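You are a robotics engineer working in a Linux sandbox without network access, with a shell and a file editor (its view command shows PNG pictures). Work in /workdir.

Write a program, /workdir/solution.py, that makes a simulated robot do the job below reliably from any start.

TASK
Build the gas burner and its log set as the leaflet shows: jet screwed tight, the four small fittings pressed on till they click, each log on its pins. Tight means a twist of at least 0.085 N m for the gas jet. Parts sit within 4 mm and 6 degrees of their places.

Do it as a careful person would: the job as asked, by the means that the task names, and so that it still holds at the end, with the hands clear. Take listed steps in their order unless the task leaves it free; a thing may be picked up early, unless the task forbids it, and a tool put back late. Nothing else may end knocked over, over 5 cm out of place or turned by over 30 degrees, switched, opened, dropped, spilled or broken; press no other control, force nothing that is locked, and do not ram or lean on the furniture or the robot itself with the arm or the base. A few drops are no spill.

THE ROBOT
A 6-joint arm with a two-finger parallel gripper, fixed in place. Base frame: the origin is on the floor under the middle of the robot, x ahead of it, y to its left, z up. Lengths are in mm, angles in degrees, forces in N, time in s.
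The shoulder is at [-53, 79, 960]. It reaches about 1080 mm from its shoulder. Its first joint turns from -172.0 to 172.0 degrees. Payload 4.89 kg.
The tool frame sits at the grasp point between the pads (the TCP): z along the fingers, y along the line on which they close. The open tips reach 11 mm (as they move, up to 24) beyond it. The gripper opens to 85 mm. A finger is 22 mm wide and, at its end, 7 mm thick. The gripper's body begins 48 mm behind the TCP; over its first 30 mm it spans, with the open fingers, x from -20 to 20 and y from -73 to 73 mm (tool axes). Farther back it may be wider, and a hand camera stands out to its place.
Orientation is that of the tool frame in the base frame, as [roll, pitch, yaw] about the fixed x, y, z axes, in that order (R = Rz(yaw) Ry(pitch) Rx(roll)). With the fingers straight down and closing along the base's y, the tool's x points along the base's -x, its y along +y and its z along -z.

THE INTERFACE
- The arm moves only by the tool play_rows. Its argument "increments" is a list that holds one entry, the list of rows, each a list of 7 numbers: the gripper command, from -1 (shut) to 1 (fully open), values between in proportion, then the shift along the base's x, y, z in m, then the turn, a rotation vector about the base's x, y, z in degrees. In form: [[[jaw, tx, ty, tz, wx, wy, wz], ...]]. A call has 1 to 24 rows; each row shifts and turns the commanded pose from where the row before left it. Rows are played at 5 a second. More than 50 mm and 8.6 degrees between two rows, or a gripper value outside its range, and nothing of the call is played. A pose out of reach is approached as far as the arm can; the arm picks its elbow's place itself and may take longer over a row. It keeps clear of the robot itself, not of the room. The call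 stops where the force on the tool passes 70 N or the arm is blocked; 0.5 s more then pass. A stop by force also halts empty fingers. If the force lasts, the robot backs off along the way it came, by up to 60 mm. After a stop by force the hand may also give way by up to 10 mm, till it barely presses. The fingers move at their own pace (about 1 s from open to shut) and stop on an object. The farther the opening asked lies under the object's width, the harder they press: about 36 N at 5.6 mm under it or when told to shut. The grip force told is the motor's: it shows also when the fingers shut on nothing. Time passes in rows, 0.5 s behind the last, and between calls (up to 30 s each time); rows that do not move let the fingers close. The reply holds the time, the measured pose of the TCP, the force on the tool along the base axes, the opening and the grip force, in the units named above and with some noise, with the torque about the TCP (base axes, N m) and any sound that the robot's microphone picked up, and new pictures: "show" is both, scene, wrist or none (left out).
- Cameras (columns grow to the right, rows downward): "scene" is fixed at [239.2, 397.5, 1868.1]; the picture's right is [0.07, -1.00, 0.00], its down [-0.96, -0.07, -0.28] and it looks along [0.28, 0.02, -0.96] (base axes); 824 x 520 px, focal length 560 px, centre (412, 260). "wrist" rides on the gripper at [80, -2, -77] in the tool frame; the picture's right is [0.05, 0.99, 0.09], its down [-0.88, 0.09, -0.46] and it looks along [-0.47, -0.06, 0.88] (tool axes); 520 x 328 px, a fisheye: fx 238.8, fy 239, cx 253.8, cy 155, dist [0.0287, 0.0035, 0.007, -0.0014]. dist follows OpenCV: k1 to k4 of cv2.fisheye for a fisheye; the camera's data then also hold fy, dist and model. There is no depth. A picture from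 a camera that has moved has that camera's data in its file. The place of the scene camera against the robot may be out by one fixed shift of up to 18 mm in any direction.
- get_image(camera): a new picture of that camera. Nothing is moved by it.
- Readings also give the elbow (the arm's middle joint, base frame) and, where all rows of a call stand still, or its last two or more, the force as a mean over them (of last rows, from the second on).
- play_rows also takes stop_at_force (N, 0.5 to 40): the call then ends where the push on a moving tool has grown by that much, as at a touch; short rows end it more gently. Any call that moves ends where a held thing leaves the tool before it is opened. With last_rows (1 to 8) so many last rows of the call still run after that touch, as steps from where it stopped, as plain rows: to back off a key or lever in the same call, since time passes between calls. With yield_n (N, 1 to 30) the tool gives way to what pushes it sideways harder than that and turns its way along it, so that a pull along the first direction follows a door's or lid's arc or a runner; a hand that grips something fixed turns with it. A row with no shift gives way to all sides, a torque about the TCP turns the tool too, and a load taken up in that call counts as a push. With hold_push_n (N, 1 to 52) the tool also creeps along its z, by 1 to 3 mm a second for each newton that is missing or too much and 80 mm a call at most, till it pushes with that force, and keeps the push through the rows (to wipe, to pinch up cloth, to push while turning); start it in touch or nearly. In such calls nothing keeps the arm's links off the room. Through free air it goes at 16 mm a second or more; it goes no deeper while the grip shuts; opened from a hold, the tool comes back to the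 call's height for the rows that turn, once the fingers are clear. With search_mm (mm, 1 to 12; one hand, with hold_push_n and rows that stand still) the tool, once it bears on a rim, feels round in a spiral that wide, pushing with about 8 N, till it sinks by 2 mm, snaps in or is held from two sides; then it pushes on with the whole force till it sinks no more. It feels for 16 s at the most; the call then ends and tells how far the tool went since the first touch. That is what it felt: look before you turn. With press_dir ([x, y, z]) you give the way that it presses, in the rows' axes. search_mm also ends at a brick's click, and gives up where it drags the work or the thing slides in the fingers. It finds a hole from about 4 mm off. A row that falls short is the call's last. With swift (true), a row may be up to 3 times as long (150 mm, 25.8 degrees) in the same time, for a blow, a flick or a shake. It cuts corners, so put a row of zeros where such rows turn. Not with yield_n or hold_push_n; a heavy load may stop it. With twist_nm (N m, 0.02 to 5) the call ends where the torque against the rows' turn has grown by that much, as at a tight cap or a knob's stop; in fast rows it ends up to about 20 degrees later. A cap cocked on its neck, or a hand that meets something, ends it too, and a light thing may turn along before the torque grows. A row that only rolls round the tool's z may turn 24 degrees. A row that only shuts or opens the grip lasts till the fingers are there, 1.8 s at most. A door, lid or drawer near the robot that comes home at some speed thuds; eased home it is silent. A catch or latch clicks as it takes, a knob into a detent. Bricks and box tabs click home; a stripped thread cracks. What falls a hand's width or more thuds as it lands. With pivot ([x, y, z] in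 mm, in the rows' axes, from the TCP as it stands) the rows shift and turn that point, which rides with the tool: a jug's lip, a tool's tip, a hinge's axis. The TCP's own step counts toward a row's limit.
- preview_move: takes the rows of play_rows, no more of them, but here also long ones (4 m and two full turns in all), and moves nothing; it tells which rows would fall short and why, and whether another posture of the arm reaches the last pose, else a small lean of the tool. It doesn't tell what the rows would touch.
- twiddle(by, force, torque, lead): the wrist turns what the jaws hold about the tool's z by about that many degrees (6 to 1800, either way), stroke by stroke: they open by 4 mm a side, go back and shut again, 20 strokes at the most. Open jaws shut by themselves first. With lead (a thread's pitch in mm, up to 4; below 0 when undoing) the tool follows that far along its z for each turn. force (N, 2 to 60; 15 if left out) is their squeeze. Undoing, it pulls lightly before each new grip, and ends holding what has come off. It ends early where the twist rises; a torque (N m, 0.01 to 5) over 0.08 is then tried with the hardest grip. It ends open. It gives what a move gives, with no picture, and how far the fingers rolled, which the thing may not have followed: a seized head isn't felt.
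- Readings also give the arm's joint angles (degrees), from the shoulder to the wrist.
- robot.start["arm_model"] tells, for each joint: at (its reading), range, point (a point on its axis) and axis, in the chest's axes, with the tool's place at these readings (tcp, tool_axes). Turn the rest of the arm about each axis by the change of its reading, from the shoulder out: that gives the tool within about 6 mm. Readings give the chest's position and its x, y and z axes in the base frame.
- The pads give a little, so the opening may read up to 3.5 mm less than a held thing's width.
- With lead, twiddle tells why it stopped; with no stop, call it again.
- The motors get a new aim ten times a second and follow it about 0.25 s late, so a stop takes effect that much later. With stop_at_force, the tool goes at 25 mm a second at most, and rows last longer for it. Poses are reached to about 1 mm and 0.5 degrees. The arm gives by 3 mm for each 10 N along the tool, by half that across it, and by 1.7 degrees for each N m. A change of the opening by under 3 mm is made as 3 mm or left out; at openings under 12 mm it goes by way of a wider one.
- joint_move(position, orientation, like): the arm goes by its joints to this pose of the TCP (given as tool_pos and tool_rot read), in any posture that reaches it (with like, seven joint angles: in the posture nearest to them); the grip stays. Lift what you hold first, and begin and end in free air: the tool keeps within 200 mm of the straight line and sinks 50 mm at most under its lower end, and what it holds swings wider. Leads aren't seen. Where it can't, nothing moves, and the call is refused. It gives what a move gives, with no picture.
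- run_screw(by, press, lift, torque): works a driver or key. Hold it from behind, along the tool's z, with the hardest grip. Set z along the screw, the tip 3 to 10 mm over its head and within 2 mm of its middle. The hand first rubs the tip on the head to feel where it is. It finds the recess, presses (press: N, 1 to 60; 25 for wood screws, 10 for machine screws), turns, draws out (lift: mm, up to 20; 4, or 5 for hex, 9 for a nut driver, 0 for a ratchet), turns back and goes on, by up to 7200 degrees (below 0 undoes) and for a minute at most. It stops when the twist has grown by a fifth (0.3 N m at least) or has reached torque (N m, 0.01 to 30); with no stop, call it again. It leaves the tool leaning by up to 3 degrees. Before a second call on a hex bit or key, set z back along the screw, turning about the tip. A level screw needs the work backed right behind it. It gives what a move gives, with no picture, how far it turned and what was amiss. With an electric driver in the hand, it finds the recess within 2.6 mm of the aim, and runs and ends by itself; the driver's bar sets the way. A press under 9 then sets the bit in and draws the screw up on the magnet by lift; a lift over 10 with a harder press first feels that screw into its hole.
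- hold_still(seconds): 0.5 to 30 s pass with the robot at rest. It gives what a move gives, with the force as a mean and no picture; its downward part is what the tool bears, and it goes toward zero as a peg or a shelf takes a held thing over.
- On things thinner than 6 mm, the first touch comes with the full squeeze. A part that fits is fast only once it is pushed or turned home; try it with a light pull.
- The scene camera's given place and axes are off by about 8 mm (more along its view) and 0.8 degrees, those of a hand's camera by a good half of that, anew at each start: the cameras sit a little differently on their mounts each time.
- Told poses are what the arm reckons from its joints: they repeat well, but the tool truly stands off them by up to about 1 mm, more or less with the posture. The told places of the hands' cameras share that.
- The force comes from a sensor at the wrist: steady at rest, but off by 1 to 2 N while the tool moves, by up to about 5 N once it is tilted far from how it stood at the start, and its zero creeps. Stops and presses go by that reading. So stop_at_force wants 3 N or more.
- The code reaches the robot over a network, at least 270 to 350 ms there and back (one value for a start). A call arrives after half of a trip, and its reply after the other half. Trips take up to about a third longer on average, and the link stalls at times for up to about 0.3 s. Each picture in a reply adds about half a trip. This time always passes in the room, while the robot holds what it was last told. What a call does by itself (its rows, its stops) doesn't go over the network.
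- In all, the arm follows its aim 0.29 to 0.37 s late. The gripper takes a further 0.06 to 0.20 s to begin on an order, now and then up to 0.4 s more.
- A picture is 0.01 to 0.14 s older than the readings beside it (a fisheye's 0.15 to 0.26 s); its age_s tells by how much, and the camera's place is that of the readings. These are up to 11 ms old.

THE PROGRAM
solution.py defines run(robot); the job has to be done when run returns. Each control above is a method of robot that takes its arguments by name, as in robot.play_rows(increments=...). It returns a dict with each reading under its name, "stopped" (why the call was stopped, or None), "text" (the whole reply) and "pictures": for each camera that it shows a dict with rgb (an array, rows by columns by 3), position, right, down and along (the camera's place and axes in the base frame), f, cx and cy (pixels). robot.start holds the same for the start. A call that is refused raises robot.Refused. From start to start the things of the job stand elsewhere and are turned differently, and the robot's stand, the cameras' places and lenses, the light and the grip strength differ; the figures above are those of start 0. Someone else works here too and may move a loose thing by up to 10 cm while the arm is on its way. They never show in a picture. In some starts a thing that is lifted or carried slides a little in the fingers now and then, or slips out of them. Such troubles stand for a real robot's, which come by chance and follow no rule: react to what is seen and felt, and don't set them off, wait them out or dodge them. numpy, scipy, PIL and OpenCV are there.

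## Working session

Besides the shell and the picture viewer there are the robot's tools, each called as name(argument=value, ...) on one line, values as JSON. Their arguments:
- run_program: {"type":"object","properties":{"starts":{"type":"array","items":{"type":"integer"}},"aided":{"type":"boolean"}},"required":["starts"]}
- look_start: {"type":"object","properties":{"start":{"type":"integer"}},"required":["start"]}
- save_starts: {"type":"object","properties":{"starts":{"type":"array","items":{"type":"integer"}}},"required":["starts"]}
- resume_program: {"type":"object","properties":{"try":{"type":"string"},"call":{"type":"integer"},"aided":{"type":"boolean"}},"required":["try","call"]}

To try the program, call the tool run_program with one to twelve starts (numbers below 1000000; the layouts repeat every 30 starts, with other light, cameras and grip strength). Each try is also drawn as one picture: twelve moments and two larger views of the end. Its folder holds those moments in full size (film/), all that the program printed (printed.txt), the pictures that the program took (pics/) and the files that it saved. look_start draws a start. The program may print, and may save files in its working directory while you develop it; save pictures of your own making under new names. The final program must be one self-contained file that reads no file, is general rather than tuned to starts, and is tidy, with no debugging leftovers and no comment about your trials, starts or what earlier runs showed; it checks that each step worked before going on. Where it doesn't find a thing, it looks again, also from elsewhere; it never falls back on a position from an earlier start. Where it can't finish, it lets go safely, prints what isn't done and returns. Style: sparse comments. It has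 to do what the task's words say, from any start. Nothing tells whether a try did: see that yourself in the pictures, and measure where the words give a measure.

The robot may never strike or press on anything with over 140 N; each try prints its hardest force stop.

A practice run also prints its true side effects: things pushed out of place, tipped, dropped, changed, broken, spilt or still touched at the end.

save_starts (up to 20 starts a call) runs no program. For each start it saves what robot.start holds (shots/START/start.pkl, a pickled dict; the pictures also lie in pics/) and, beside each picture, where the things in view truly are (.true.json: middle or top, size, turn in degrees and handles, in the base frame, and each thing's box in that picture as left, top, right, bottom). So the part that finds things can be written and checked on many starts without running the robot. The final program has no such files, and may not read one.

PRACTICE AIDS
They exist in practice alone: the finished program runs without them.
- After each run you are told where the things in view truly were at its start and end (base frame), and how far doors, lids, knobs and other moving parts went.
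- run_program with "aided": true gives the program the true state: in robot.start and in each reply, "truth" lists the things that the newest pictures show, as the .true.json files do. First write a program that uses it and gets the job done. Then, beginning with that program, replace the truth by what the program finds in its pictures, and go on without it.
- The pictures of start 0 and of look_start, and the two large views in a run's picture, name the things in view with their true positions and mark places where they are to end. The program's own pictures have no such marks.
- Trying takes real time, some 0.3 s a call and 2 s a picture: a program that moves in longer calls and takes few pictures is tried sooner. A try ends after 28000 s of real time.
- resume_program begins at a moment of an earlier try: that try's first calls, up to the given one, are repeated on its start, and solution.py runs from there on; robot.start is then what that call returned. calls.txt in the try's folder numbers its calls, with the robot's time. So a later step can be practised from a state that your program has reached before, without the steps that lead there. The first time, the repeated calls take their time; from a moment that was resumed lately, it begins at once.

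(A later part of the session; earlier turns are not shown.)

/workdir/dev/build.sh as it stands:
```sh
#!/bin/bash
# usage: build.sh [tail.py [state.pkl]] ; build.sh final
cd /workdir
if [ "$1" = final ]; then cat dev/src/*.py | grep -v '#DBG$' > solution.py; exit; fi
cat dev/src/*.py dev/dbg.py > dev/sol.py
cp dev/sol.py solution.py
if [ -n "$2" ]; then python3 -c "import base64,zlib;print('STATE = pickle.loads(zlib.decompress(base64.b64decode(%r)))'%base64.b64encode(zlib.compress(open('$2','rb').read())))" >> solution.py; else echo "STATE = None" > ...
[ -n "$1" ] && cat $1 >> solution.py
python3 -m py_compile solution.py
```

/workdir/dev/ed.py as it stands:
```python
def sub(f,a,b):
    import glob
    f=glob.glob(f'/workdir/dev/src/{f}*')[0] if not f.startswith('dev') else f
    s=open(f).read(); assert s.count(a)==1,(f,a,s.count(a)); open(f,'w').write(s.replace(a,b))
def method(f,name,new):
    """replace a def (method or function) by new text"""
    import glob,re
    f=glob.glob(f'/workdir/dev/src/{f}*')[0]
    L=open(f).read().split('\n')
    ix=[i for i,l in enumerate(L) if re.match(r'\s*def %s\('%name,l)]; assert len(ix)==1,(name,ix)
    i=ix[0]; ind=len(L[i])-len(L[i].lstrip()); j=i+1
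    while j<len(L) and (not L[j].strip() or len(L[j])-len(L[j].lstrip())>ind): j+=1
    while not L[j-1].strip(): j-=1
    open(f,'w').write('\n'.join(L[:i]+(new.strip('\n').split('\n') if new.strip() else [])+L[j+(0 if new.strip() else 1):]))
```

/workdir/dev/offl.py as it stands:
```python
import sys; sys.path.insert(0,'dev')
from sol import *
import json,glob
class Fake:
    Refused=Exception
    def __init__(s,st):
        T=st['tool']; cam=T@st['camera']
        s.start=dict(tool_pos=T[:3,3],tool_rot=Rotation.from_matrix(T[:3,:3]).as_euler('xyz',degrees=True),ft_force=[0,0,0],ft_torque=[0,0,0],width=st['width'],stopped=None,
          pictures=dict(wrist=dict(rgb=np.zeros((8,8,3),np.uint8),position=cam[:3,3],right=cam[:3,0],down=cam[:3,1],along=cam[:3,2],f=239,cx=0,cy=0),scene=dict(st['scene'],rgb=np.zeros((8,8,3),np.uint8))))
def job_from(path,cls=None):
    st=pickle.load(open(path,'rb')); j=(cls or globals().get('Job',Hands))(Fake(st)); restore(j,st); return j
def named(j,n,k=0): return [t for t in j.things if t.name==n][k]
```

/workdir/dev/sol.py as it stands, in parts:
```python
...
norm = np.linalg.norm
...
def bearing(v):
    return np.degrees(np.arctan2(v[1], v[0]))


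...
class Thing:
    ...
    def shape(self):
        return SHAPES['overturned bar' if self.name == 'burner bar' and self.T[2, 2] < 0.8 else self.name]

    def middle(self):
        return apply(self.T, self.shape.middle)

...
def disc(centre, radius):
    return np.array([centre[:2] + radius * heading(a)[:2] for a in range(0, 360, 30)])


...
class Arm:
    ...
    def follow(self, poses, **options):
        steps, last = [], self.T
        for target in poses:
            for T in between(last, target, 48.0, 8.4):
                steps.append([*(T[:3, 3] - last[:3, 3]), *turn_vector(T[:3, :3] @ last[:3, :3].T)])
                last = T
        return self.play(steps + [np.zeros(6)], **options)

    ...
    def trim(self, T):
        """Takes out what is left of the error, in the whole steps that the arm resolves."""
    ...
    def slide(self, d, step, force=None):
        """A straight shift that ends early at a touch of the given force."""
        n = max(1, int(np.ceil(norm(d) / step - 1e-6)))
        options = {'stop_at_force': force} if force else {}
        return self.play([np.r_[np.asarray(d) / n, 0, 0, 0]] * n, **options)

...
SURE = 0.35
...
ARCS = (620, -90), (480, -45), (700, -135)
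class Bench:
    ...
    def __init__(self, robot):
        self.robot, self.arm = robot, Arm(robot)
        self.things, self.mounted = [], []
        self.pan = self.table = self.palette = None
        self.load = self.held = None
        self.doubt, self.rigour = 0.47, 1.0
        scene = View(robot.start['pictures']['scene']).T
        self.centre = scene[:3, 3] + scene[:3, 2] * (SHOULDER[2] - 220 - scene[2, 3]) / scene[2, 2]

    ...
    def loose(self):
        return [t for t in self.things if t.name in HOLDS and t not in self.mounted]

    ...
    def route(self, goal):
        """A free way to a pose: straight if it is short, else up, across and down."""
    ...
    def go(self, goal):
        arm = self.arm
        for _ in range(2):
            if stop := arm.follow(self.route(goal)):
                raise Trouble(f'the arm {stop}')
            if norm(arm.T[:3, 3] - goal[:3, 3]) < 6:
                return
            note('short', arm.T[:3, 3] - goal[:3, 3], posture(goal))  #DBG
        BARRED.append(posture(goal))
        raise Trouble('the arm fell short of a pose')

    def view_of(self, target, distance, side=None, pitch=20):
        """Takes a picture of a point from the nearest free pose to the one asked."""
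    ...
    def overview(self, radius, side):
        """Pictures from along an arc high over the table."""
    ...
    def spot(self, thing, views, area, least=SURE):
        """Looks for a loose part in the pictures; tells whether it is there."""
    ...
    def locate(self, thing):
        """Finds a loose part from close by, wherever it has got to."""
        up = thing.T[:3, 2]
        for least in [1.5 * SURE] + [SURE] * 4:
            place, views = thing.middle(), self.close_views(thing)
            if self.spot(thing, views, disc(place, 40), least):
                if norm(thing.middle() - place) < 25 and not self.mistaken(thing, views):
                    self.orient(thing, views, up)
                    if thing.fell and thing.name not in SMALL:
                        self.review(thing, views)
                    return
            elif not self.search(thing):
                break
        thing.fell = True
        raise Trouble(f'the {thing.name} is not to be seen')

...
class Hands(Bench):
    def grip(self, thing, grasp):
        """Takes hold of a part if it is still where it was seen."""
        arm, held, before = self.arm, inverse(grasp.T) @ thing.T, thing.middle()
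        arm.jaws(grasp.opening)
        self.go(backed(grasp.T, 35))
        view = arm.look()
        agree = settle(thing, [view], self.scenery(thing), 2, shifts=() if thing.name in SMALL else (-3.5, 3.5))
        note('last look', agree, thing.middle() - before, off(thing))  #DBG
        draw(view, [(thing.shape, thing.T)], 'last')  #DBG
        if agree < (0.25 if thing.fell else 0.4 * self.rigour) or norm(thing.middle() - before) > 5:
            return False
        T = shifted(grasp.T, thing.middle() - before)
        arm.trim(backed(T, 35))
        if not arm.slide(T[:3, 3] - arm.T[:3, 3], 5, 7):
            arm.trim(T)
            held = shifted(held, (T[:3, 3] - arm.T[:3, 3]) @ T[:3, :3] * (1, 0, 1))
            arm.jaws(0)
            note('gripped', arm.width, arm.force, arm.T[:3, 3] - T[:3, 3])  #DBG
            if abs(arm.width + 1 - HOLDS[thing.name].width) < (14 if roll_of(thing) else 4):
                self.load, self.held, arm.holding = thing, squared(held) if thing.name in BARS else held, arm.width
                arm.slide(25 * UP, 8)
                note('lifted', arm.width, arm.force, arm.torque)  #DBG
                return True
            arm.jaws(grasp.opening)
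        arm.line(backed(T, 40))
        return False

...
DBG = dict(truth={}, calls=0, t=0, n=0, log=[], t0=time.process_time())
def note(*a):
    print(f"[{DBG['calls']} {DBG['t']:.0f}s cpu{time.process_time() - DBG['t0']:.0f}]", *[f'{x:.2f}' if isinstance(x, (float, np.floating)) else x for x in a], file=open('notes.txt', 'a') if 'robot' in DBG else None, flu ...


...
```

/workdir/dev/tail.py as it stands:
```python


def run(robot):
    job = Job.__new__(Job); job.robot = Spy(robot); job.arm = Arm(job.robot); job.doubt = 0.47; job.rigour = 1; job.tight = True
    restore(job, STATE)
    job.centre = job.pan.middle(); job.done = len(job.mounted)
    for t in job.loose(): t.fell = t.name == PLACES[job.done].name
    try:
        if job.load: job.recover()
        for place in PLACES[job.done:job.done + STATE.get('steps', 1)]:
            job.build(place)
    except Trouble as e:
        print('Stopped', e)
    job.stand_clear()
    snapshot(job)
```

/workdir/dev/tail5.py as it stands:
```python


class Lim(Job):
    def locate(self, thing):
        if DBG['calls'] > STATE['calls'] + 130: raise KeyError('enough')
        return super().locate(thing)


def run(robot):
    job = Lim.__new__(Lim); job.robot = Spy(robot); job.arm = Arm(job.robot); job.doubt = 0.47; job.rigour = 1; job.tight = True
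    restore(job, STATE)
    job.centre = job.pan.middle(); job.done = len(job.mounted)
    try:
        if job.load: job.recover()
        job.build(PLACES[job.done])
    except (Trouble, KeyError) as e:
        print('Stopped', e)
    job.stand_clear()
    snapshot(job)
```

```bash
cd /workdir; sed -n '/^def taken/,$p' dev/src/04_finding.py | head -150; cat dev/dbg.py | head -120
```

```text
def taken(name, T, known):
    """Whether a known part of the same name already accounts for this pose."""
    return any(t.name == name and norm(t.middle() - apply(T, t.shape.middle)) < 18 for t in known)


def find(name, views, palette, floor, area, known, ways=(0,), fell=False, ground='table'):
    """The likeliest place of a part among what the known things leave uncovered, and its worth."""
    shape, others = SHAPES[name], [(t.shape, t.T) for t in known]
    chart = Chart(area, 2 if name in SMALL else 3.5, shape.radius)
    floor += 2 * (name == 'burner bar')
    masks, images = [v.mask(others) for v in views], []
    for view in views:
        own, bare = palette.chance(view, shape.tone), palette.chance(view, ground)
        images.append(np.dstack([own - bare, 0.5 * bare - own]))
    best = None, 0
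    for way in ways:
        for T, score in match(chart, name, way, floor, lambda z: chart.lay(views, images, masks, z), 5):
            # Upside down a part has the same outline, and is told only by its bore.
            score *= 1.08 if name in SMALL and T[2, 2] < -0.9 else FAINT.get(name, 1)
            if score < max(0.2, best[1]):
                break
            if taken(name, T, known):
                continue
            for angle in spins(name, T):
                thing = Thing(name, T, fell)
                thing.spin(angle)
                best = max(best, (thing, score * try_out(thing, views, others)), key=lambda b: b[1])
    return best


@lru_cache(None)
def feelers(name):
    """Points within a part and as many just round it, from its middle."""
    shape = Thing(name, pose(R=rx(90))).shape.core()
    points = np.random.default_rng(0).uniform(shape.box[0] - 14, shape.box[1] + 14, (20000, 3))
    away = KDTree(shape.skin()).query(points)[0] * ~shape.holds(points)
    return np.vstack([points[away == 0][:100], points[abs(away - 10) < 4][:100]]) - SHAPES[name].middle


def tumbled(chart, name, lie, floor, volume, count=3):
    """Candidate poses of a part that is raised and tipped from a lie; volume tells where its colour is seen."""
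    rng, origin, middle = np.random.default_rng(0), np.r_[chart.xy[0, 0], floor], SHAPES[name].middle
    low = apply(resting(name, lie), middle)[2]

    def axes(x):
        return Rotation.from_euler('xyz', x[..., 3:], degrees=True).as_matrix() @ lie

    def rate(x):
        cells = np.rint((x[:, :3, None] + axes(x) @ feelers(name).T) / chart.step).astype(int)
        seen = volume.flat[np.ravel_multi_index(cells.swapaxes(0, 1)[::-1], volume.shape, 'clip')]
        unlikely = 0.02 * np.maximum(low - x[:, 2], 0) + ((x[:, 3:5] / 150) ** 2).sum(1)
        return seen.reshape(len(x), 2, -1).mean(2) @ (1, -1) - unlikely

    odds = np.float64(volume[int(low / chart.step):][:8].max(0) ** 4 * chart.within).ravel() + 1e-9
    x = rng.uniform((-15, -15, low, -28, -28, 0), (15, 15, low + 45, 28, 28, 360), (15000, 6))
    x[:, :2] += rng.choice(chart.xy.reshape(-1, 2), len(x), p=odds / odds.sum()) - origin[:2]
    score = rate(x)
    for kept, stride in zip(np.geomspace(2500, 150, 50), np.geomspace(8, 1, 50)):
        top = np.argsort(-score)[:int(kept)]
        tried = x[top] + rng.normal(0, stride, (len(top), 6))
        gain = np.maximum(rate(tried) - score[top], 0)
        x, score = np.where(gain[:, None] > 0, tried, x[top]), score[top] + gain
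    for _ in range(count):
        best = x[score.argmax()]
        if score.max() > 0.2:
            yield pose(origin + best[:3], axes(best)) @ pose(-middle), score.max()
        score[norm(x[:, :3] - best[:3], axis=1) < 10] = 0


def rummage(name, views, palette, floor, area, fixed, known, guesses):
    """The likeliest pose of a large part that may have fallen across other things, and its worth."""
    shape, others = SHAPES[name], [(t.shape, t.T) for t in fixed]
    chart, masks = Chart(area, 3.5, shape.radius), [v.mask([(t.shape, t.T) for t in known]) for v in views]
    images = [palette.chance(v, shape.tone) * (1 - palette.chance(v, 'pan') / 2) for v in views]
    volume = np.array([chart.lay(views, images, masks, floor + h)[..., 0] for h in np.arange(0, 140, chart.step)])
    rough, found = [(T, 0.3) for T in guesses], []
    for lie in LIES[name]:
        rough += [(T @ pose(shape.middle, turn(angle * lie[2])) @ pose(-shape.middle), score)
                  for T, score in tumbled(chart, name, lie, floor, volume) for angle in spins(name, T)]
    for T, score in rough:
        thing = Thing(name, T, True)
        thing.T, agree = fit_pose(thing.shape, T, views, (6, 6, 6, 12, 5, 5), others, T[:3, :3], (7, 5, 3, 2, 1.5),
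                                  starts=np.outer((-7, 7, -15, 15), np.eye(6)[0]))
        found.append((thing, 0 if taken(name, thing.T, known) else (0.5 + score) * agree ** 2))
    return max(found, key=lambda f: f[1])



# ---------------------------------------------------------------- development only
import pickle, base64, time, zlib
np.set_printoptions(precision=2, suppress=True, linewidth=200)
DBG = dict(truth={}, calls=0, t=0, n=0, log=[], t0=time.process_time())


def note(*a):
    print(f"[{DBG['calls']} {DBG['t']:.0f}s cpu{time.process_time() - DBG['t0']:.0f}]", *[f'{x:.2f}' if isinstance(x, (float, np.floating)) else x for x in a], file=open('notes.txt', 'a') if 'robot' in DBG else None, flush=True)


def off(thing):
    ts = DBG['truth'].get(thing.name)
    if not ts:
        return str(thing.middle().round(1))
    t = min(ts, key=lambda t: norm(thing.middle() - t['centre']))
    return f"off {(thing.middle() - t['centre']).round(1)} yaw {t['yaw']} tilt {t['tilt']}"


class Spy:
    def __init__(self, robot):
        self._r, self.Refused, self.start = robot, robot.Refused, robot.start
        self._eat(robot.start)
        DBG['robot'] = 1

    def _eat(self, r):
        fresh = {}
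        for t in r.get('truth', []):
            if 'centre' in t:
                fresh.setdefault(t['name'], []).append(t)
        for n, ts in fresh.items():
            old = [o for o in DBG['truth'].get(n, []) if n in ('birch log', 'grate bar') and all(norm(np.array(o['centre']) - t['centre']) > 20 for t in ts)]
            DBG['truth'][n] = ts + old[:1]
        DBG['t'] = r.get('time_s', DBG['t'])

    def __getattr__(self, name):
        def call(**k):
            r = getattr(self._r, name)(**k)
            DBG['calls'] += 1
            self._eat(r)
            if r.get('pictures', {}).get('wrist'): DBG['picture'] = r['pictures']['wrist']
            extra = {x: r[x] for x in r if not x.startswith('stopped in') and x not in ('stopped', 'text', 'time_s', 'tool_pos', 'tool_rot', 'ft_force', 'ft_torque', 'width', 'gripper_force', 'joint angles', 'elbow', 'pictures', 'truth', 'chest position', 'chest axes', 'mean force', "joints allow a turn about the tool's z of")}
            if name != 'get_image' and (r.get('stopped') or extra or name != 'play_rows'):
                note('   >', name, (r.get('stopped') or '')[:150].replace('the force on the tool changed by as much as was asked; the commanded pose now lies on the row', 'TOUCH').split("'s line")[0], extra, r['ft_force'], r['width'])
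            DBG['log'].append((DBG['calls'], name, k, {x: r[x] for x in r if x != 'pictures'}))
            return r
        return call


def draw(view, items, name, fx=2, crop=None):
    im = cv2.resize(view.rgb[:, :, ::-1], None, fx=fx, fy=fx, interpolation=cv2.INTER_CUBIC)
    for k, (shape, T) in enumerate(items):
        _, uv, _, _ = outline(view, shape, T, [i for j, i in enumerate(items) if j != k])
        for u in (uv + 0.5) * fx - 0.5:
            cv2.circle(im, (int(round(u[0] * 4)), int(round(u[1] * 4))), 2, ((0, 0, 255), (0, 255, 0), (255, 0, 255))[min(k, 2)], -1, cv2.LINE_AA, 2)
    cv2.imwrite(f"d{DBG['calls']:04d}_{name.replace(' ', '_')}.jpg", im, [cv2.IMWRITE_JPEG_QUALITY, 92])


def keep(job, tag):
    if 'picture' not in DBG: return
    pickle.dump(dict(state(job), picture=DBG['picture']), open(f"k{DBG['calls']:04d}_{tag}.pkl", 'wb'))


def snapshot(job, tag=''):
    pickle.dump(state(job), open(f"s{DBG['calls']:04d}.pkl", 'wb'))
    pickle.dump(DBG['log'], open('log.pkl', 'wb'))
    note('snapshot', tag)


def state(job):
    ix = lambda t: None if t is None else job.things.index(t)
    return dict(things=[(t.name, t.T) for t in job.things], extra=[(t.fell, t.bark) for t in job.things], mounted=[ix(t) for t in job.mounted], load=ix(job.load), held=job.held,
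             mount=job.arm.mount, opening=job.arm.opening, camera=job.arm.camera, table=job.table.__dict__, palette=job.palette.__dict__, calls=DBG['calls'],
             truth=DBG['truth'], tool=job.arm.T, width=job.arm.width, scene={k: v for k, v in job.robot.start['pictures']['scene'].items() if k != 'rgb'})


def ortho(T):
    if T is None: return None
    U, _, V = np.linalg.svd(T[:3, :3])
    return pose(T[:3, 3], U @ V)


def restore(job, s):
    job.things = [Thing(n, ortho(T)) for n, T in s['things']]
    for t, e in zip(job.things, s.get('extra', [])): t.fell, t.bark = e
    job.pan, job.mounted = job.things[0], [job.things[i] for i in s['mounted']]
    job.load, job.held = None if s['load'] is None else job.things[s['load']], ortho(s['held'])
    job.arm.mount, job.arm.opening, job.arm.camera = s['mount'], s['opening'], s['camera']
    job.table, job.palette = Table.__new__(Table), Palette.__new__(Palette)
    job.table.__dict__, job.palette.__dict__ = s['table'], s['palette']
    job.robot.start.setdefault('pictures', {})['scene'] = dict(s['scene'], rgb=np.zeros((8, 8, 3), np.uint8))
    DBG['calls'], DBG['truth'] = DBG['calls'] + s['calls'] + s.get('skew', 0), s['truth']


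def judge(job):
    if not DBG['truth']: return
    job.arm.look()
    tr = DBG['truth']; p = tr['burner pan'][0]
    P = pose(np.array(p['centre']) - 25 * UP, rz(p['yaw'])); bad = []; worst = 0
    for pl in PLACES:
        want = apply(P @ pose(pl[1:4], rz(pl.yaw or 0)), SHAPES[pl.name].middle)
        t = min(tr[pl.name], key=lambda t: norm(want - t['centre']))
        d = norm(want - t['centre']); a = 0 if pl.yaw is None else abs(wrap(t['yaw'] + 90 * (pl.name == 'grate bar') - p['yaw'] - pl.yaw, 360 if pl.name == 'burner bar' else 180))
        worst = max(worst, d)
        if d > 2.5 or a > 3 or t['tilt'] > 3: bad.append((pl.name, round(d, 1), a, t['tilt']))
    note('TROUBLE' if bad else 'JUDGE', bad or 'ok', worst)
```

```bash
cd /workdir; PYTHONPATH=dev python3 - <<'P'
from ed import *
sub('07',"        self.doubt, self.rigour = 0.47, 1.0\n","        self.doubt, self.rigour, self.blocked = 0.47, 1.0, False\n")
sub('07',"""            if stop := arm.follow(self.route(goal)):
                raise""","""            if stop := arm.follow(self.route(goal)):
                self.blocked = True
                raise""")
method('07','search','''
    def far_views(self, thing):
        side = bearing(self.arm.T[:3, 0])
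        return [self.view_of(thing.middle(), 300, side + veer) for veer in (0, 80, -80)]

    def search(self, thing):
        """Looks for a part round where it was, then all over the table."""
        return self.spot(thing, self.far_views(thing), disc(thing.middle(), 200)) \\
            or any(self.spot(thing, self.overview(*arc), self.table.area) for arc in ARCS)

    def look_round(self, thing):
        """Looks whether other loose parts have been moved up to this one."""
        views, self.blocked = self.far_views(thing), False
        for other in self.loose():
            if other is not thing and norm(other.middle() - thing.middle()) < 180 + other.shape.radius:
                self.spot(other, views, disc(other.middle(), 130), 1.5 * SURE)
''')
sub('07',"""        up = thing.T[:3, 2]
        for least in""","""        if self.blocked:
            note('TROUBLE', 'look round', thing.name)  #DBG
            self.look_round(thing)
        up = thing.T[:3, 2]
        for least in""")
sub('08',"""        if not arm.slide(T[:3, 3] - arm.T[:3, 3], 5, 7):
            arm.trim(T)""","""        self.blocked = bool(arm.slide(T[:3, 3] - arm.T[:3, 3], 5, 7))
        if not self.blocked:
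            arm.trim(T)""")
sub('dev/tail5.py',"job.rigour = 1;","job.rigour = 1; job.blocked = False;")
P
grep -n "rigour" dev/offl.py dev/ex9.py; dev/build.sh dev/tail5.py runs/095_start589/s0406.pkl
```

```text
(no output)
```

resume_program(try="094_start589", call=860, aided=true)

```text
start 589: the program ran to its end; ended at 2280 s after 47 calls; force stops 0; side effects: none; picture: runs/096_start589/film.png
truly, at the start (base frame, mm): burner bar middle [337.0, 788.0, 761.0], turned 53.0 degrees; grate bar middle [662.0, 330.0, 784.0], turned -32.0 degrees; grate bar middle [807.0, 340.0, 784.0], turned -136.0 degrees; oak log middle [147.0, 861.0, 770.0], turned 60.0 degrees; ash log middle [247.0, 812.0, 770.0], turned -114.0 degrees; birch log middle [719.0, 229.0, 757.0], turned 70.0 degrees; charred log middle [751.0, 583.0, 757.0], turned 21.0 degrees; birch log middle [829.0, 397.0, 757.0], turned -46.0 degrees; gas jet middle [570.0, 275.0, 755.0], turned -17.0 degrees; pilot hood middle [536.0, 367.0, 754.0], turned 24.0 degrees; spark electrode middle [604.0, 355.0, 754.0], turned 126.0 degrees; flame sensor middle [472.0, 401.0, 752.0], turned -61.0 degrees; igniter button middle [788.0, 223.0, 756.0], turned 44.0 degrees
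truly, at the end (base frame, mm): burner bar middle [494.0, 631.0, 790.0], turned -45.0 degrees; grate bar middle [439.0, 685.0, 800.0], turned -45.0 degrees; grate bar middle [553.0, 573.0, 800.0], turned -45.0 degrees; oak log middle [527.0, 661.0, 842.0], turned -44.0 degrees; ash log middle [464.0, 597.0, 842.0], turned -45.0 degrees; birch log middle [772.0, 308.0, 757.0], turned 65.0 degrees; charred log middle [751.0, 583.0, 757.0], turned 21.0 degrees; birch log middle [439.0, 685.0, 863.0], turned 71.0 degrees; pilot hood middle [362.0, 614.0, 783.0], turned 171.0 degrees; spark electrode middle [394.0, 583.0, 785.0], turned -44.0 degrees; flame sensor middle [426.0, 551.0, 787.0], turned -79.0 degrees; igniter button middle [501.0, 477.0, 776.0], turned 172.0 degrees; burner pan middle [484.0, 616.0, 770.0], turned -45.0 degrees; wooden rest middle [368.0, 805.0, 749.0], turned -40.0 degrees; leaflet middle [708.0, 881.0, 878.0], turned -47.0 degrees
```

```bash
cd /workdir; cut -c1-170 runs/096_start589/notes.txt | head -24; cat dev/ex9.py
```

```text
[409 2183s cpu1] spot birch log 1.22 off [ 1.1 -0.2  1.5] yaw -46.0 tilt 0
[409 2183s cpu1] bark 1.00
[409 2183s cpu2] plan birch log 0.01 [  18.  756.  773.    0.   90. -115.] [ 51. 671. 878.   0.  90. -19.]
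[412 2191s cpu2] last look 1.00 [0.06 0.02 0.  ] off [ 1.1 -0.2  1.5] yaw -46.0 tilt 0
[413 2194s cpu2]    > play_rows stopped in row 8: TOUCH {} [0.0, -0.9, 0.6] 42.40
[414 2196s cpu2] TROUBLE look round birch log
[422 2220s cpu3] spot birch log 1.37 off [ 0.4 -0.1  1.5] yaw 65.0 tilt 0
[422 2220s cpu3] spot charred log 1.08 off [ 1.6 -0.7  1.5] yaw 21.0 tilt 0
[424 2225s cpu3] spot birch log 1.21 off [ 1.  -0.2  1.5] yaw -46.0 tilt 0
[424 2225s cpu3] bark 1.00
[424 2225s cpu4] plan birch log 3.56 [ 20. 749. 773.   0.  90.  66.] [ 50. 646. 878.   0.  90. -20.]
[427 2233s cpu4] last look 0.99 [ 0.15  0.25 -0.  ] off [1.2 0.  1.5] yaw -46.0 tilt 0
[431 2240s cpu4] gripped 28.80 [-0.2 -1.2  0.2] [-0.57 -0.41  0.08]
[432 2242s cpu4] lifted 28.80 [-0.6 -0.8 -0.2] [ 0.12 -0.09 -0.03]
[435 2250s cpu4] register [-0.57  0.22  0.17] [-0.    0.    0.22] 0.78
[435 2250s cpu4] measure 4 [-0.16  0.35 -0.42] [-0.04  0.26 -0.16] 1.00 off [ 0.1 -0.1  1.9] yaw 70.0 tilt 0
[438 2255s cpu4] aligned 0.93 [0.13 0.5  0.26] [-0.02  0.3   0.04]
[439 2257s cpu4] snapshot 
[440 2257s cpu5] register [ 0.04 -0.07  0.06] [-0.    0.    0.02] 0.80
[440 2257s cpu5] measure 4 [ 0.06 -0.02  0.09] [-0.1  -0.04 -0.  ] 1.00 off [ 0.3 -0.3  1.3] yaw 71.0 tilt 1
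[443 2262s cpu5] aligned 0.54 [ 0.33  0.4  -0.11] [-0.46  0.14  0.02]
[443 2262s cpu5] try 0 0
[447 2270s cpu5]    > play_rows stopped in row 16: TOUCH {} [-0.2, -0.1, 0.7] 28.80
[447 2270s cpu5] ease 1.36 [0.9 1.  0.6] [-0.14  0.13  0.01]


class Drop(Job):
    def mount(self, place):
        if self.done not in self.which:
            return super().mount(place)
        self.which.remove(self.done)
        arm, rng = self.arm, self.rng
        self.take(place)
        thing, r = self.load, self.room()
        near = sorted([t for t in self.loose() if t is not thing and t.name not in SMALL], key=lambda t: norm(t.middle() - thing.middle()))[:2]
        for _ in range(400):
            target = near[rng.integers(len(near))] if near and rng.random() < 0.9 else self.pan
            skin = apply(target.T, target.shape.skin())
            p = skin[rng.integers(len(skin))]
            q = apply(inverse(target.T), p)
            if target is self.pan and abs(q[0]) < 152 and abs(q[1]) < 105: continue
            there = Thing(thing.name, thing.T)
            there.spin(rng.uniform(-50, 50))
            c = p + there.T[:3, 0] * rng.uniform(-0.9, 0.9) * thing.shape.radius + there.T[:3, 1] * rng.uniform(-1, 1) * (25 if thing.name == 'grate bar' else 10)
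            T = shifted(there.T, (c - there.middle()) * (1, 1, 0) + UP * max(rng.uniform(50, 90), skin[:, 2].max() - self.table.height + 8))
            if thing.name == 'grate bar': T = T @ pose(R=rx(rng.uniform(-22, 22)))
            tool = T @ inverse(self.held)
            if reachable(tool) and r.gap(thing.shape.boxes, T) > 8 and r.hand_gap(tool, 60) > 10 and self.table.inset(Thing(thing.name, T)) > 70: break
        else:
            tool = arm.T
        self.go(tool)
        arm.holding = 0
        arm.jaws(arm.width + 14)
        arm.slide(25 * UP, 10); arm.jaws(0)
        snapshot(self)
        self.limit = DBG['calls'] + 420
        raise Trouble(f'DROPPED on {target.name}')

    limit = 1e9

    def search(self, thing):
        if thing.fell and DBG['calls'] > self.limit: raise KeyError('enough')
        return super().search(thing)


def run(robot):
    job = Drop(Spy(robot))
    job.rng = np.random.default_rng(int(robot.start['pictures']['scene']['rgb'].sum()))
    job.which = {6, 7, *job.rng.choice([1, 8, 9, 10, 11], 2, replace=False)}
    import builtins; say = builtins.print
    globals()['print'] = lambda *a, **k: say(*a, **k) if k else None
    try:
        job.survey()
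        snapshot(job)
        for place in PLACES:
            job.build(place)
    except (Trouble, KeyError) as trouble:
        say(f'Stopped: {trouble}')
    job.stand_clear()
    judge(job)
    snapshot(job)
```

```bash
cd /workdir; cp -r dev/src dev/bak/22; cat > dev/ex10.py <<'P'


class Wary(Job):
    def take(self, place):
        self.blocked = True
        return super().take(place)


Job = Wary
P
dev/build.sh dev/ex10.py; tail -12 solution.py
```

```text
        if d > 2.5 or a > 3 or t['tilt'] > 3: bad.append((pl.name, round(d, 1), a, t['tilt']))
    note('TROUBLE' if bad else 'JUDGE', bad or 'ok', worst)
STATE = None


class Wary(Job):
    def take(self, place):
        self.blocked = True
        return super().take(place)


Job = Wary
```

run_program(starts=[594,595,596,597,598,599], aided=true)

```text
start 594: the program ran to its end; ended at 1509 s after 637 calls; force stops 0; side effects: none; picture: runs/097_start594/film.png
truly, at the start (base frame, mm): burner bar middle [338.0, 756.0, 758.0], turned 52.0 degrees; grate bar middle [651.0, 398.0, 782.0], turned -49.0 degrees; grate bar middle [697.0, 327.0, 782.0], turned -33.0 degrees; oak log middle [230.0, 812.0, 768.0], turned 64.0 degrees; ash log middle [68.0, 874.0, 768.0], turned -69.0 degrees; birch log middle [802.0, 233.0, 755.0], turned 46.0 degrees; charred log middle [782.0, 465.0, 755.0], turned -51.0 degrees; birch log middle [889.0, 543.0, 755.0], turned 133.0 degrees; gas jet middle [638.0, 722.0, 753.0], turned -28.0 degrees; pilot hood middle [445.0, 468.0, 752.0], turned 70.0 degrees; spark electrode middle [758.0, 591.0, 752.0], turned -176.0 degrees; flame sensor middle [692.0, 554.0, 750.0], turned 168.0 degrees; igniter button middle [720.0, 616.0, 754.0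], turned -128.0 degrees
truly, at the end (base frame, mm): burner bar middle [502.0, 649.0, 788.0], turned -40.0 degrees; grate bar middle [443.0, 699.0, 798.0], turned -40.0 degrees; grate bar middle [565.0, 596.0, 798.0], turned -40.0 degrees; oak log middle [533.0, 682.0, 840.0], turned 140.0 degrees; ash log middle [475.0, 613.0, 840.0], turned -40.0 degrees; birch log middle [564.0, 597.0, 861.0], turned -155.0 degrees; charred log middle [504.0, 648.0, 861.0], turned 50.0 degrees; birch log middle [443.0, 699.0, 861.0], turned 75.0 degrees; pilot hood middle [372.0, 622.0, 781.0], turned 155.0 degrees; spark electrode middle [407.0, 593.0, 783.0], turned -38.0 degrees; flame sensor middle [441.0, 564.0, 785.0], turned -88.0 degrees; igniter button middle [521.0, 497.0, 774.0], turned -152.0 degrees; burner pan middle [493.0, 634.0, 768.0], turned -40.0 degrees; wooden rest middle [334.0, 780.0, 747.0], turned -27.0 degrees; leaflet middle [647.0, 946.0, 876.0], turned -49.0 degrees
gas jet: tightened with 0.23 N m
The burner and its log set are built.

start 595: the program ran to its end; ended at 1382 s after 594 calls; force stops 0; side effects: none; picture: runs/097_start595/film.png
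truly, at the start (base frame, mm): burner bar middle [397.0, 752.0, 750.0], turned -135.0 degrees; grate bar middle [632.0, 297.0, 774.0], turned -37.0 degrees; grate bar middle [676.0, 220.0, 774.0], turned -52.0 degrees; oak log middle [216.0, 954.0, 759.0], turned -105.0 degrees; ash log middle [357.0, 803.0, 759.0], turned -135.0 degrees; birch log middle [724.0, 153.0, 747.0], turned 25.0 degrees; charred log middle [799.0, 95.0, 747.0], turned -112.0 degrees; birch log middle [880.0, 392.0, 747.0], turned 116.0 degrees; gas jet middle [529.0, 305.0, 744.0], turned 64.0 degrees; pilot hood middle [500.0, 354.0, 744.0], turned -45.0 degrees; spark electrode middle [689.0, 432.0, 743.0], turned -161.0 degrees; flame sensor middle [659.0, 635.0, 742.0], turned -142.0 degrees; igniter button middle [407.0, 486.0, 745.0], turned -114.0 degrees
truly, at the end (base frame, mm): burner bar middle [555.0, 566.0, 780.0], turned -50.0 degrees; grate bar middle [505.0, 624.0, 790.0], turned 130.0 degrees; grate bar middle [609.0, 502.0, 790.0], turned 130.0 degrees; oak log middle [592.0, 593.0, 831.0], turned 130.0 degrees; ash log middle [522.0, 534.0, 831.0], turned -50.0 degrees; birch log middle [608.0, 503.0, 853.0], turned 15.0 degrees; charred log middle [557.0, 563.0, 853.0], turned 40.0 degrees; birch log middle [506.0, 624.0, 853.0], turned 65.0 degrees; pilot hood middle [423.0, 561.0, 773.0], turned 173.0 degrees; spark electrode middle [452.0, 527.0, 775.0], turned -80.0 degrees; flame sensor middle [481.0, 492.0, 777.0], turned -94.0 degrees; igniter button middle [548.0, 412.0, 765.0], turned -135.0 degrees; burner pan middle [544.0, 552.0, 760.0], turned -50.0 degrees; wooden rest middle [368.0, 697.0, 739.0], turned -43.0 degrees; leaflet middle [752.0,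 796.0, 868.0], turned -58.0 degrees
gas jet: tightened with 0.26 N m
The burner and its log set are built.

start 596: the program ran to its end; ended at 1414 s after 641 calls; force stops 0; side effects: none; picture: runs/097_start596/film.png
truly, at the start (base frame, mm): burner bar middle [323.0, 814.0, 751.0], turned -119.0 degrees; grate bar middle [679.0, 592.0, 775.0], turned 150.0 degrees; grate bar middle [668.0, 469.0, 775.0], turned -47.0 degrees; oak log middle [62.0, 895.0, 761.0], turned 85.0 degrees; ash log middle [191.0, 803.0, 761.0], turned 65.0 degrees; birch log middle [827.0, 484.0, 748.0], turned -114.0 degrees; charred log middle [854.0, 651.0, 748.0], turned -103.0 degrees; birch log middle [926.0, 381.0, 748.0], turned 91.0 degrees; gas jet middle [512.0, 875.0, 746.0], turned 179.0 degrees; pilot hood middle [452.0, 515.0, 745.0], turned -75.0 degrees; spark electrode middle [718.0, 375.0, 745.0], turned -94.0 degrees; flame sensor middle [799.0, 559.0, 743.0], turned 51.0 degrees; igniter button middle [532.0, 453.0, 747.0], turned -145.0 degrees
truly, at the end (base frame, mm): burner bar middle [491.0, 694.0, 781.0], turned -32.0 degrees; grate bar middle [425.0, 735.0, 791.0], turned -32.0 degrees; grate bar middle [561.0, 650.0, 791.0], turned -32.0 degrees; oak log middle [517.0, 731.0, 833.0], turned 148.0 degrees; ash log middle [469.0, 655.0, 833.0], turned 148.0 degrees; birch log middle [426.0, 734.0, 854.0], turned -97.0 degrees; charred log middle [494.0, 693.0, 854.0], turned -122.0 degrees; birch log middle [560.0, 651.0, 854.0], turned -147.0 degrees; pilot hood middle [366.0, 649.0, 774.0], turned 168.0 degrees; spark electrode middle [404.0, 625.0, 776.0], turned -59.0 degrees; flame sensor middle [442.0, 602.0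, 778.0], turned -46.0 degrees; igniter button middle [531.0, 546.0, 767.0], turned -75.0 degrees; burner pan middle [483.0, 678.0, 761.0], turned -32.0 degrees; wooden rest middle [275.0, 753.0, 740.0], turned -46.0 degrees; leaflet middle [607.0, 1016.0, 869.0], turned -33.0 degrees
gas jet: tightened with 0.27 N m
The burner and its log set are built.

start 597: the program ran to its end; ended at 1491 s after 659 calls; force stops 0; side effects: none; picture: runs/097_start597/film.png
truly, at the start (base frame, mm): burner bar middle [239.0, 804.0, 757.0], turned 67.0 degrees; grate bar middle [619.0, 598.0, 781.0], turned 140.0 degrees; grate bar middle [684.0, 460.0, 781.0], turned -48.0 degrees; oak log middle [75.0, 910.0, 767.0], turned 56.0 degrees; ash log middle [134.0, 848.0, 767.0], turned 44.0 degrees; birch log middle [804.0, 609.0, 754.0], turned 136.0 degrees; charred log middle [716.0, 399.0, 754.0], turned 36.0 degrees; birch log middle [758.0, 563.0, 754.0], turned 149.0 degrees; gas jet middle [801.0, 459.0, 752.0], turned -81.0 degrees; pilot hood middle [834.0, 325.0, 751.0], turned -64.0 degrees; spark electrode middle [876.0, 498.0, 751.0], turned 178.0 degrees; flame sensor middle [712.0, 681.0, 749.0], turned 154.0 degrees; igniter button middle [585.0, 406.0, 753.0], turned -179.0 degrees
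truly, at the end (base frame, mm): burner bar middle [451.0, 709.0, 787.0], turned -32.0 degrees; grate bar middle [385.0, 750.0, 797.0], turned -32.0 degrees; grate bar middle [520.0, 665.0, 797.0], turned -32.0 degrees; oak log middle [476.0, 746.0, 839.0], turned 148.0 degrees; ash log middle [428.0, 669.0, 839.0], turned 148.0 degrees; birch log middle [520.0, 666.0, 860.0], turned 33.0 degrees; charred log middle [453.0, 707.0, 860.0], turned -122.0 degrees; birch log middle [386.0, 750.0, 860.0], turned 83.0 degrees; pilot hood middle [326.0, 665.0, 780.0], turned 164.0 degrees; spark electrode middle [364.0, 641.0, 782.0], turned -1.0 degrees; flame sensor middle [402.0, 617.0, 784.0], turned -47.0 degrees; igniter button middle [491.0, 561.0, 773.0], turned -14.0 degrees; burner pan middle [444.0, 693.0, 767.0], turned -32.0 degrees; wooden rest middle [258.0, 847.0, 746.0], turned -26.0 degrees; leaflet middle [596.0, 958.0, 875.0], turned -24.0 degrees
gas jet: tightened with 0.21 N m
The burner and its log set are built.

start 598: the program ran to its end; ended at 1551 s after 649 calls; force stops 0; side effects: none; picture: runs/097_start598/film.png
truly, at the start (base frame, mm): burner bar middle [610.0, 746.0, 746.0], turned 139.0 degrees; grate bar middle [484.0, 399.0, 776.0], turned 61.0 degrees; grate bar middle [702.0, 385.0, 776.0], turned -36.0 degrees; oak log middle [216.0, 849.0, 762.0], turned 58.0 degrees; ash log middle [117.0, 921.0, 762.0], turned 57.0 degrees; birch log middle [868.0, 409.0, 749.0], turned -73.0 degrees; charred log middle [742.0, 248.0, 749.0], turned 138.0 degrees; birch log middle [884.0, 660.0, 749.0], turned -99.0 degrees; gas jet middle [677.0, 513.0, 747.0], turned -55.0 degrees; pilot hood middle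 [615.0, 297.0, 746.0], turned 130.0 degrees; spark electrode middle [652.0, 425.0, 746.0], turned -107.0 degrees; flame sensor middle [773.0, 335.0, 744.0], turned -79.0 degrees; igniter button middle [780.0, 485.0, 748.0], turned -27.0 degrees
truly, at the end (base frame, mm): burner bar middle [502.0, 640.0, 782.0], turned -46.0 degrees; grate bar middle [448.0, 695.0, 792.0], turned 134.0 degrees; grate bar middle [560.0, 581.0, 792.0], turned 134.0 degrees; oak log middle [536.0, 669.0, 834.0], turned 134.0 degrees; ash log middle [471.0, 607.0, 834.0], turned 134.0 degrees; birch log middle [559.0, 582.0, 855.0], turned -161.0 degrees; charred log middle [504.0, 638.0, 855.0], turned 44.0 degrees; birch log middle [450.0, 694.0, 855.0], turned -111.0 degrees; pilot hood middle [370.0, 627.0, 775.0], turned 148.0 degrees; spark electrode middle [402.0, 594.0, 777.0], turned -32.0 degrees; flame sensor middle [433.0, 562.0, 779.0], turned -75.0 degrees; igniter button middle [506.0, 487.0, 768.0], turned 107.0 degrees; burner pan middle [492.0, 626.0, 762.0], turned -46.0 degrees; wooden rest middle [287.0, 797.0, 741.0], turned -25.0 degrees; leaflet middle [612.0, 979.0, 870.0], turned -43.0 degrees
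gas jet: tightened with 0.29 N m
The burner and its log set are built.

start 599: the program ran to its end; ended at 1523 s after 627 calls; force stops 0; side effects: none; picture: runs/097_start599/film.png
truly, at the start (base frame, mm): burner bar middle [217.0, 710.0, 759.0], turned 41.0 degrees; grate bar middle [527.0, 282.0, 783.0], turned -100.0 degrees; grate bar middle [628.0, 390.0, 783.0], turned 22.0 degrees; oak log middle [22.0, 857.0, 768.0], turned 53.0 degrees; ash log middle [120.0, 790.0, 768.0], turned -126.0 degrees; birch log middle [814.0, 218.0, 756.0], turned -100.0 degrees; charred log middle [799.0, 485.0, 756.0], turned 96.0 degrees; birch log middle [558.0, 642.0, 756.0], turned 123.0 degrees; gas jet middle [304.0, 444.0, 753.0], turned -25.0 degrees; pilot hood middle [647.0, 543.0, 753.0], turned -15.0 degrees; spark electrode middle [689.0, 255.0, 752.0], turned -88.0 degrees; flame sensor middle [735.0, 333.0, 751.0], turned 110.0 degrees; igniter button middle [329.0, 399.0, 754.0], turned -49.0 degrees; burner pan middle [401.0, 573.0, 769.0], turned -42.0 degrees
truly, at the end (base frame, mm): burner bar middle [411.0, 588.0, 789.0], turned -42.0 degrees; grate bar middle [473.0, 533.0, 799.0], turned 138.0 degrees; grate bar middle [353.0, 639.0, 799.0], turned -42.0 degrees; oak log middle [443.0, 620.0, 840.0], turned -42.0 degrees; ash log middle [383.0, 552.0, 840.0], turned 138.0 degrees; birch log middle [472.0, 533.0, 862.0], turned 23.0 degrees; charred log middle [413.0, 586.0, 862.0], turned -132.0 degrees; birch log middle [354.0, 638.0, 862.0], turned 73.0 degrees; pilot hood middle [280.0, 565.0, 782.0], turned -31.0 degrees; spark electrode middle [314.0, 535.0, 784.0], turned -65.0 degrees; flame sensor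 middle [347.0, 505.0, 786.0], turned -85.0 degrees; igniter button middle [426.0, 435.0, 774.0], turned -111.0 degrees; burner pan middle [401.0, 573.0, 769.0], turned -42.0 degrees; wooden rest middle [261.0, 756.0, 748.0], turned -55.0 degrees; leaflet middle [646.0, 826.0, 877.0], turned -40.0 degrees
gas jet: tightened with 0.21 N m
grate bar: the part slipped out of the fingers
The burner and its log set are built.
```

```bash
cd /workdir; grep -h JUDGE runs/097*/notes.txt; python3 - <<'P'
import glob,re,numpy as np
n=0
for f in sorted(glob.glob('runs/097*/notes.txt')):
    for l in open(f):
        m=re.search(r'spot (\D+) (\d(?:\.\d+)?) off \[(.*?)\]',l)
        if m:
            n+=1
            d=np.linalg.norm(np.array(m[3].split(),float))
            if d>4.5: print(f[5:17],l.strip())
print(n)
P
```

```text
[637 1508s cpu104] JUDGE ok 1.44
[594 1381s cpu94] JUDGE ok 1.24
[641 1414s cpu98] JUDGE ok 1.87
[659 1491s cpu103] JUDGE ok 2.11
[649 1550s cpu119] JUDGE ok 1.86
[627 1522s cpu113] JUDGE ok 1.35
097_start599 [128 400s cpu49] spot pilot hood 0.01 off [-21.2 107.4   8.6] yaw 31.0 tilt 88
265
```

```bash
cd /workdir; dev/build.sh final; python3 -m py_compile solution.py; python3 -m pyflakes solution.py 2>&1 | head; grep -nE "DBG|note\(|snapshot|pickle|open\(|truth|draw\(|keep\(" solution.py; awk 'length>120' solution.py | wc -l; diff dev/final_092.py solution.py; cp solution.py dev/final_098.py; md5sum solution.py
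```

```text
python3.13: No module named pyflakes
0
1268c1268
<         self.doubt, self.rigour = 0.47, 1.0
---
>         self.doubt, self.rigour, self.blocked = 0.47, 1.0, False
1317a1318
>                 self.blocked = True
1415a1417,1420
>     def far_views(self, thing):
>         side = bearing(self.arm.T[:3, 0])
>         return [self.view_of(thing.middle(), 300, side + veer) for veer in (0, 80, -80)]
> 
1418,1419c1423
<         place, side = thing.middle(), bearing(self.arm.T[:3, 0])
<         return self.spot(thing, [self.view_of(place, 300, side + veer) for veer in (0, 80, -80)], disc(place, 200)) \
---
>         return self.spot(thing, self.far_views(thing), disc(thing.middle(), 200)) \
1421a1426,1432
>     def look_round(self, thing):
>         """Looks whether other loose parts have been moved up to this one."""
>         views, self.blocked = self.far_views(thing), False
>         for other in self.loose():
>             if other is not thing and norm(other.middle() - thing.middle()) < 180 + other.shape.radius:
>                 self.spot(other, views, disc(other.middle(), 130), 1.5 * SURE)
> 
1464a1476,1477
>         if self.blocked:
>             self.look_round(thing)
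1553c1566,1567
<         if not arm.slide(T[:3, 3] - arm.T[:3, 3], 5, 7):
---
>         self.blocked = bool(arm.slide(T[:3, 3] - arm.T[:3, 3], 5, 7))
>         if not self.blocked:
2ff66917826e38241f2d23b5b5ef0c89  solution.py
```

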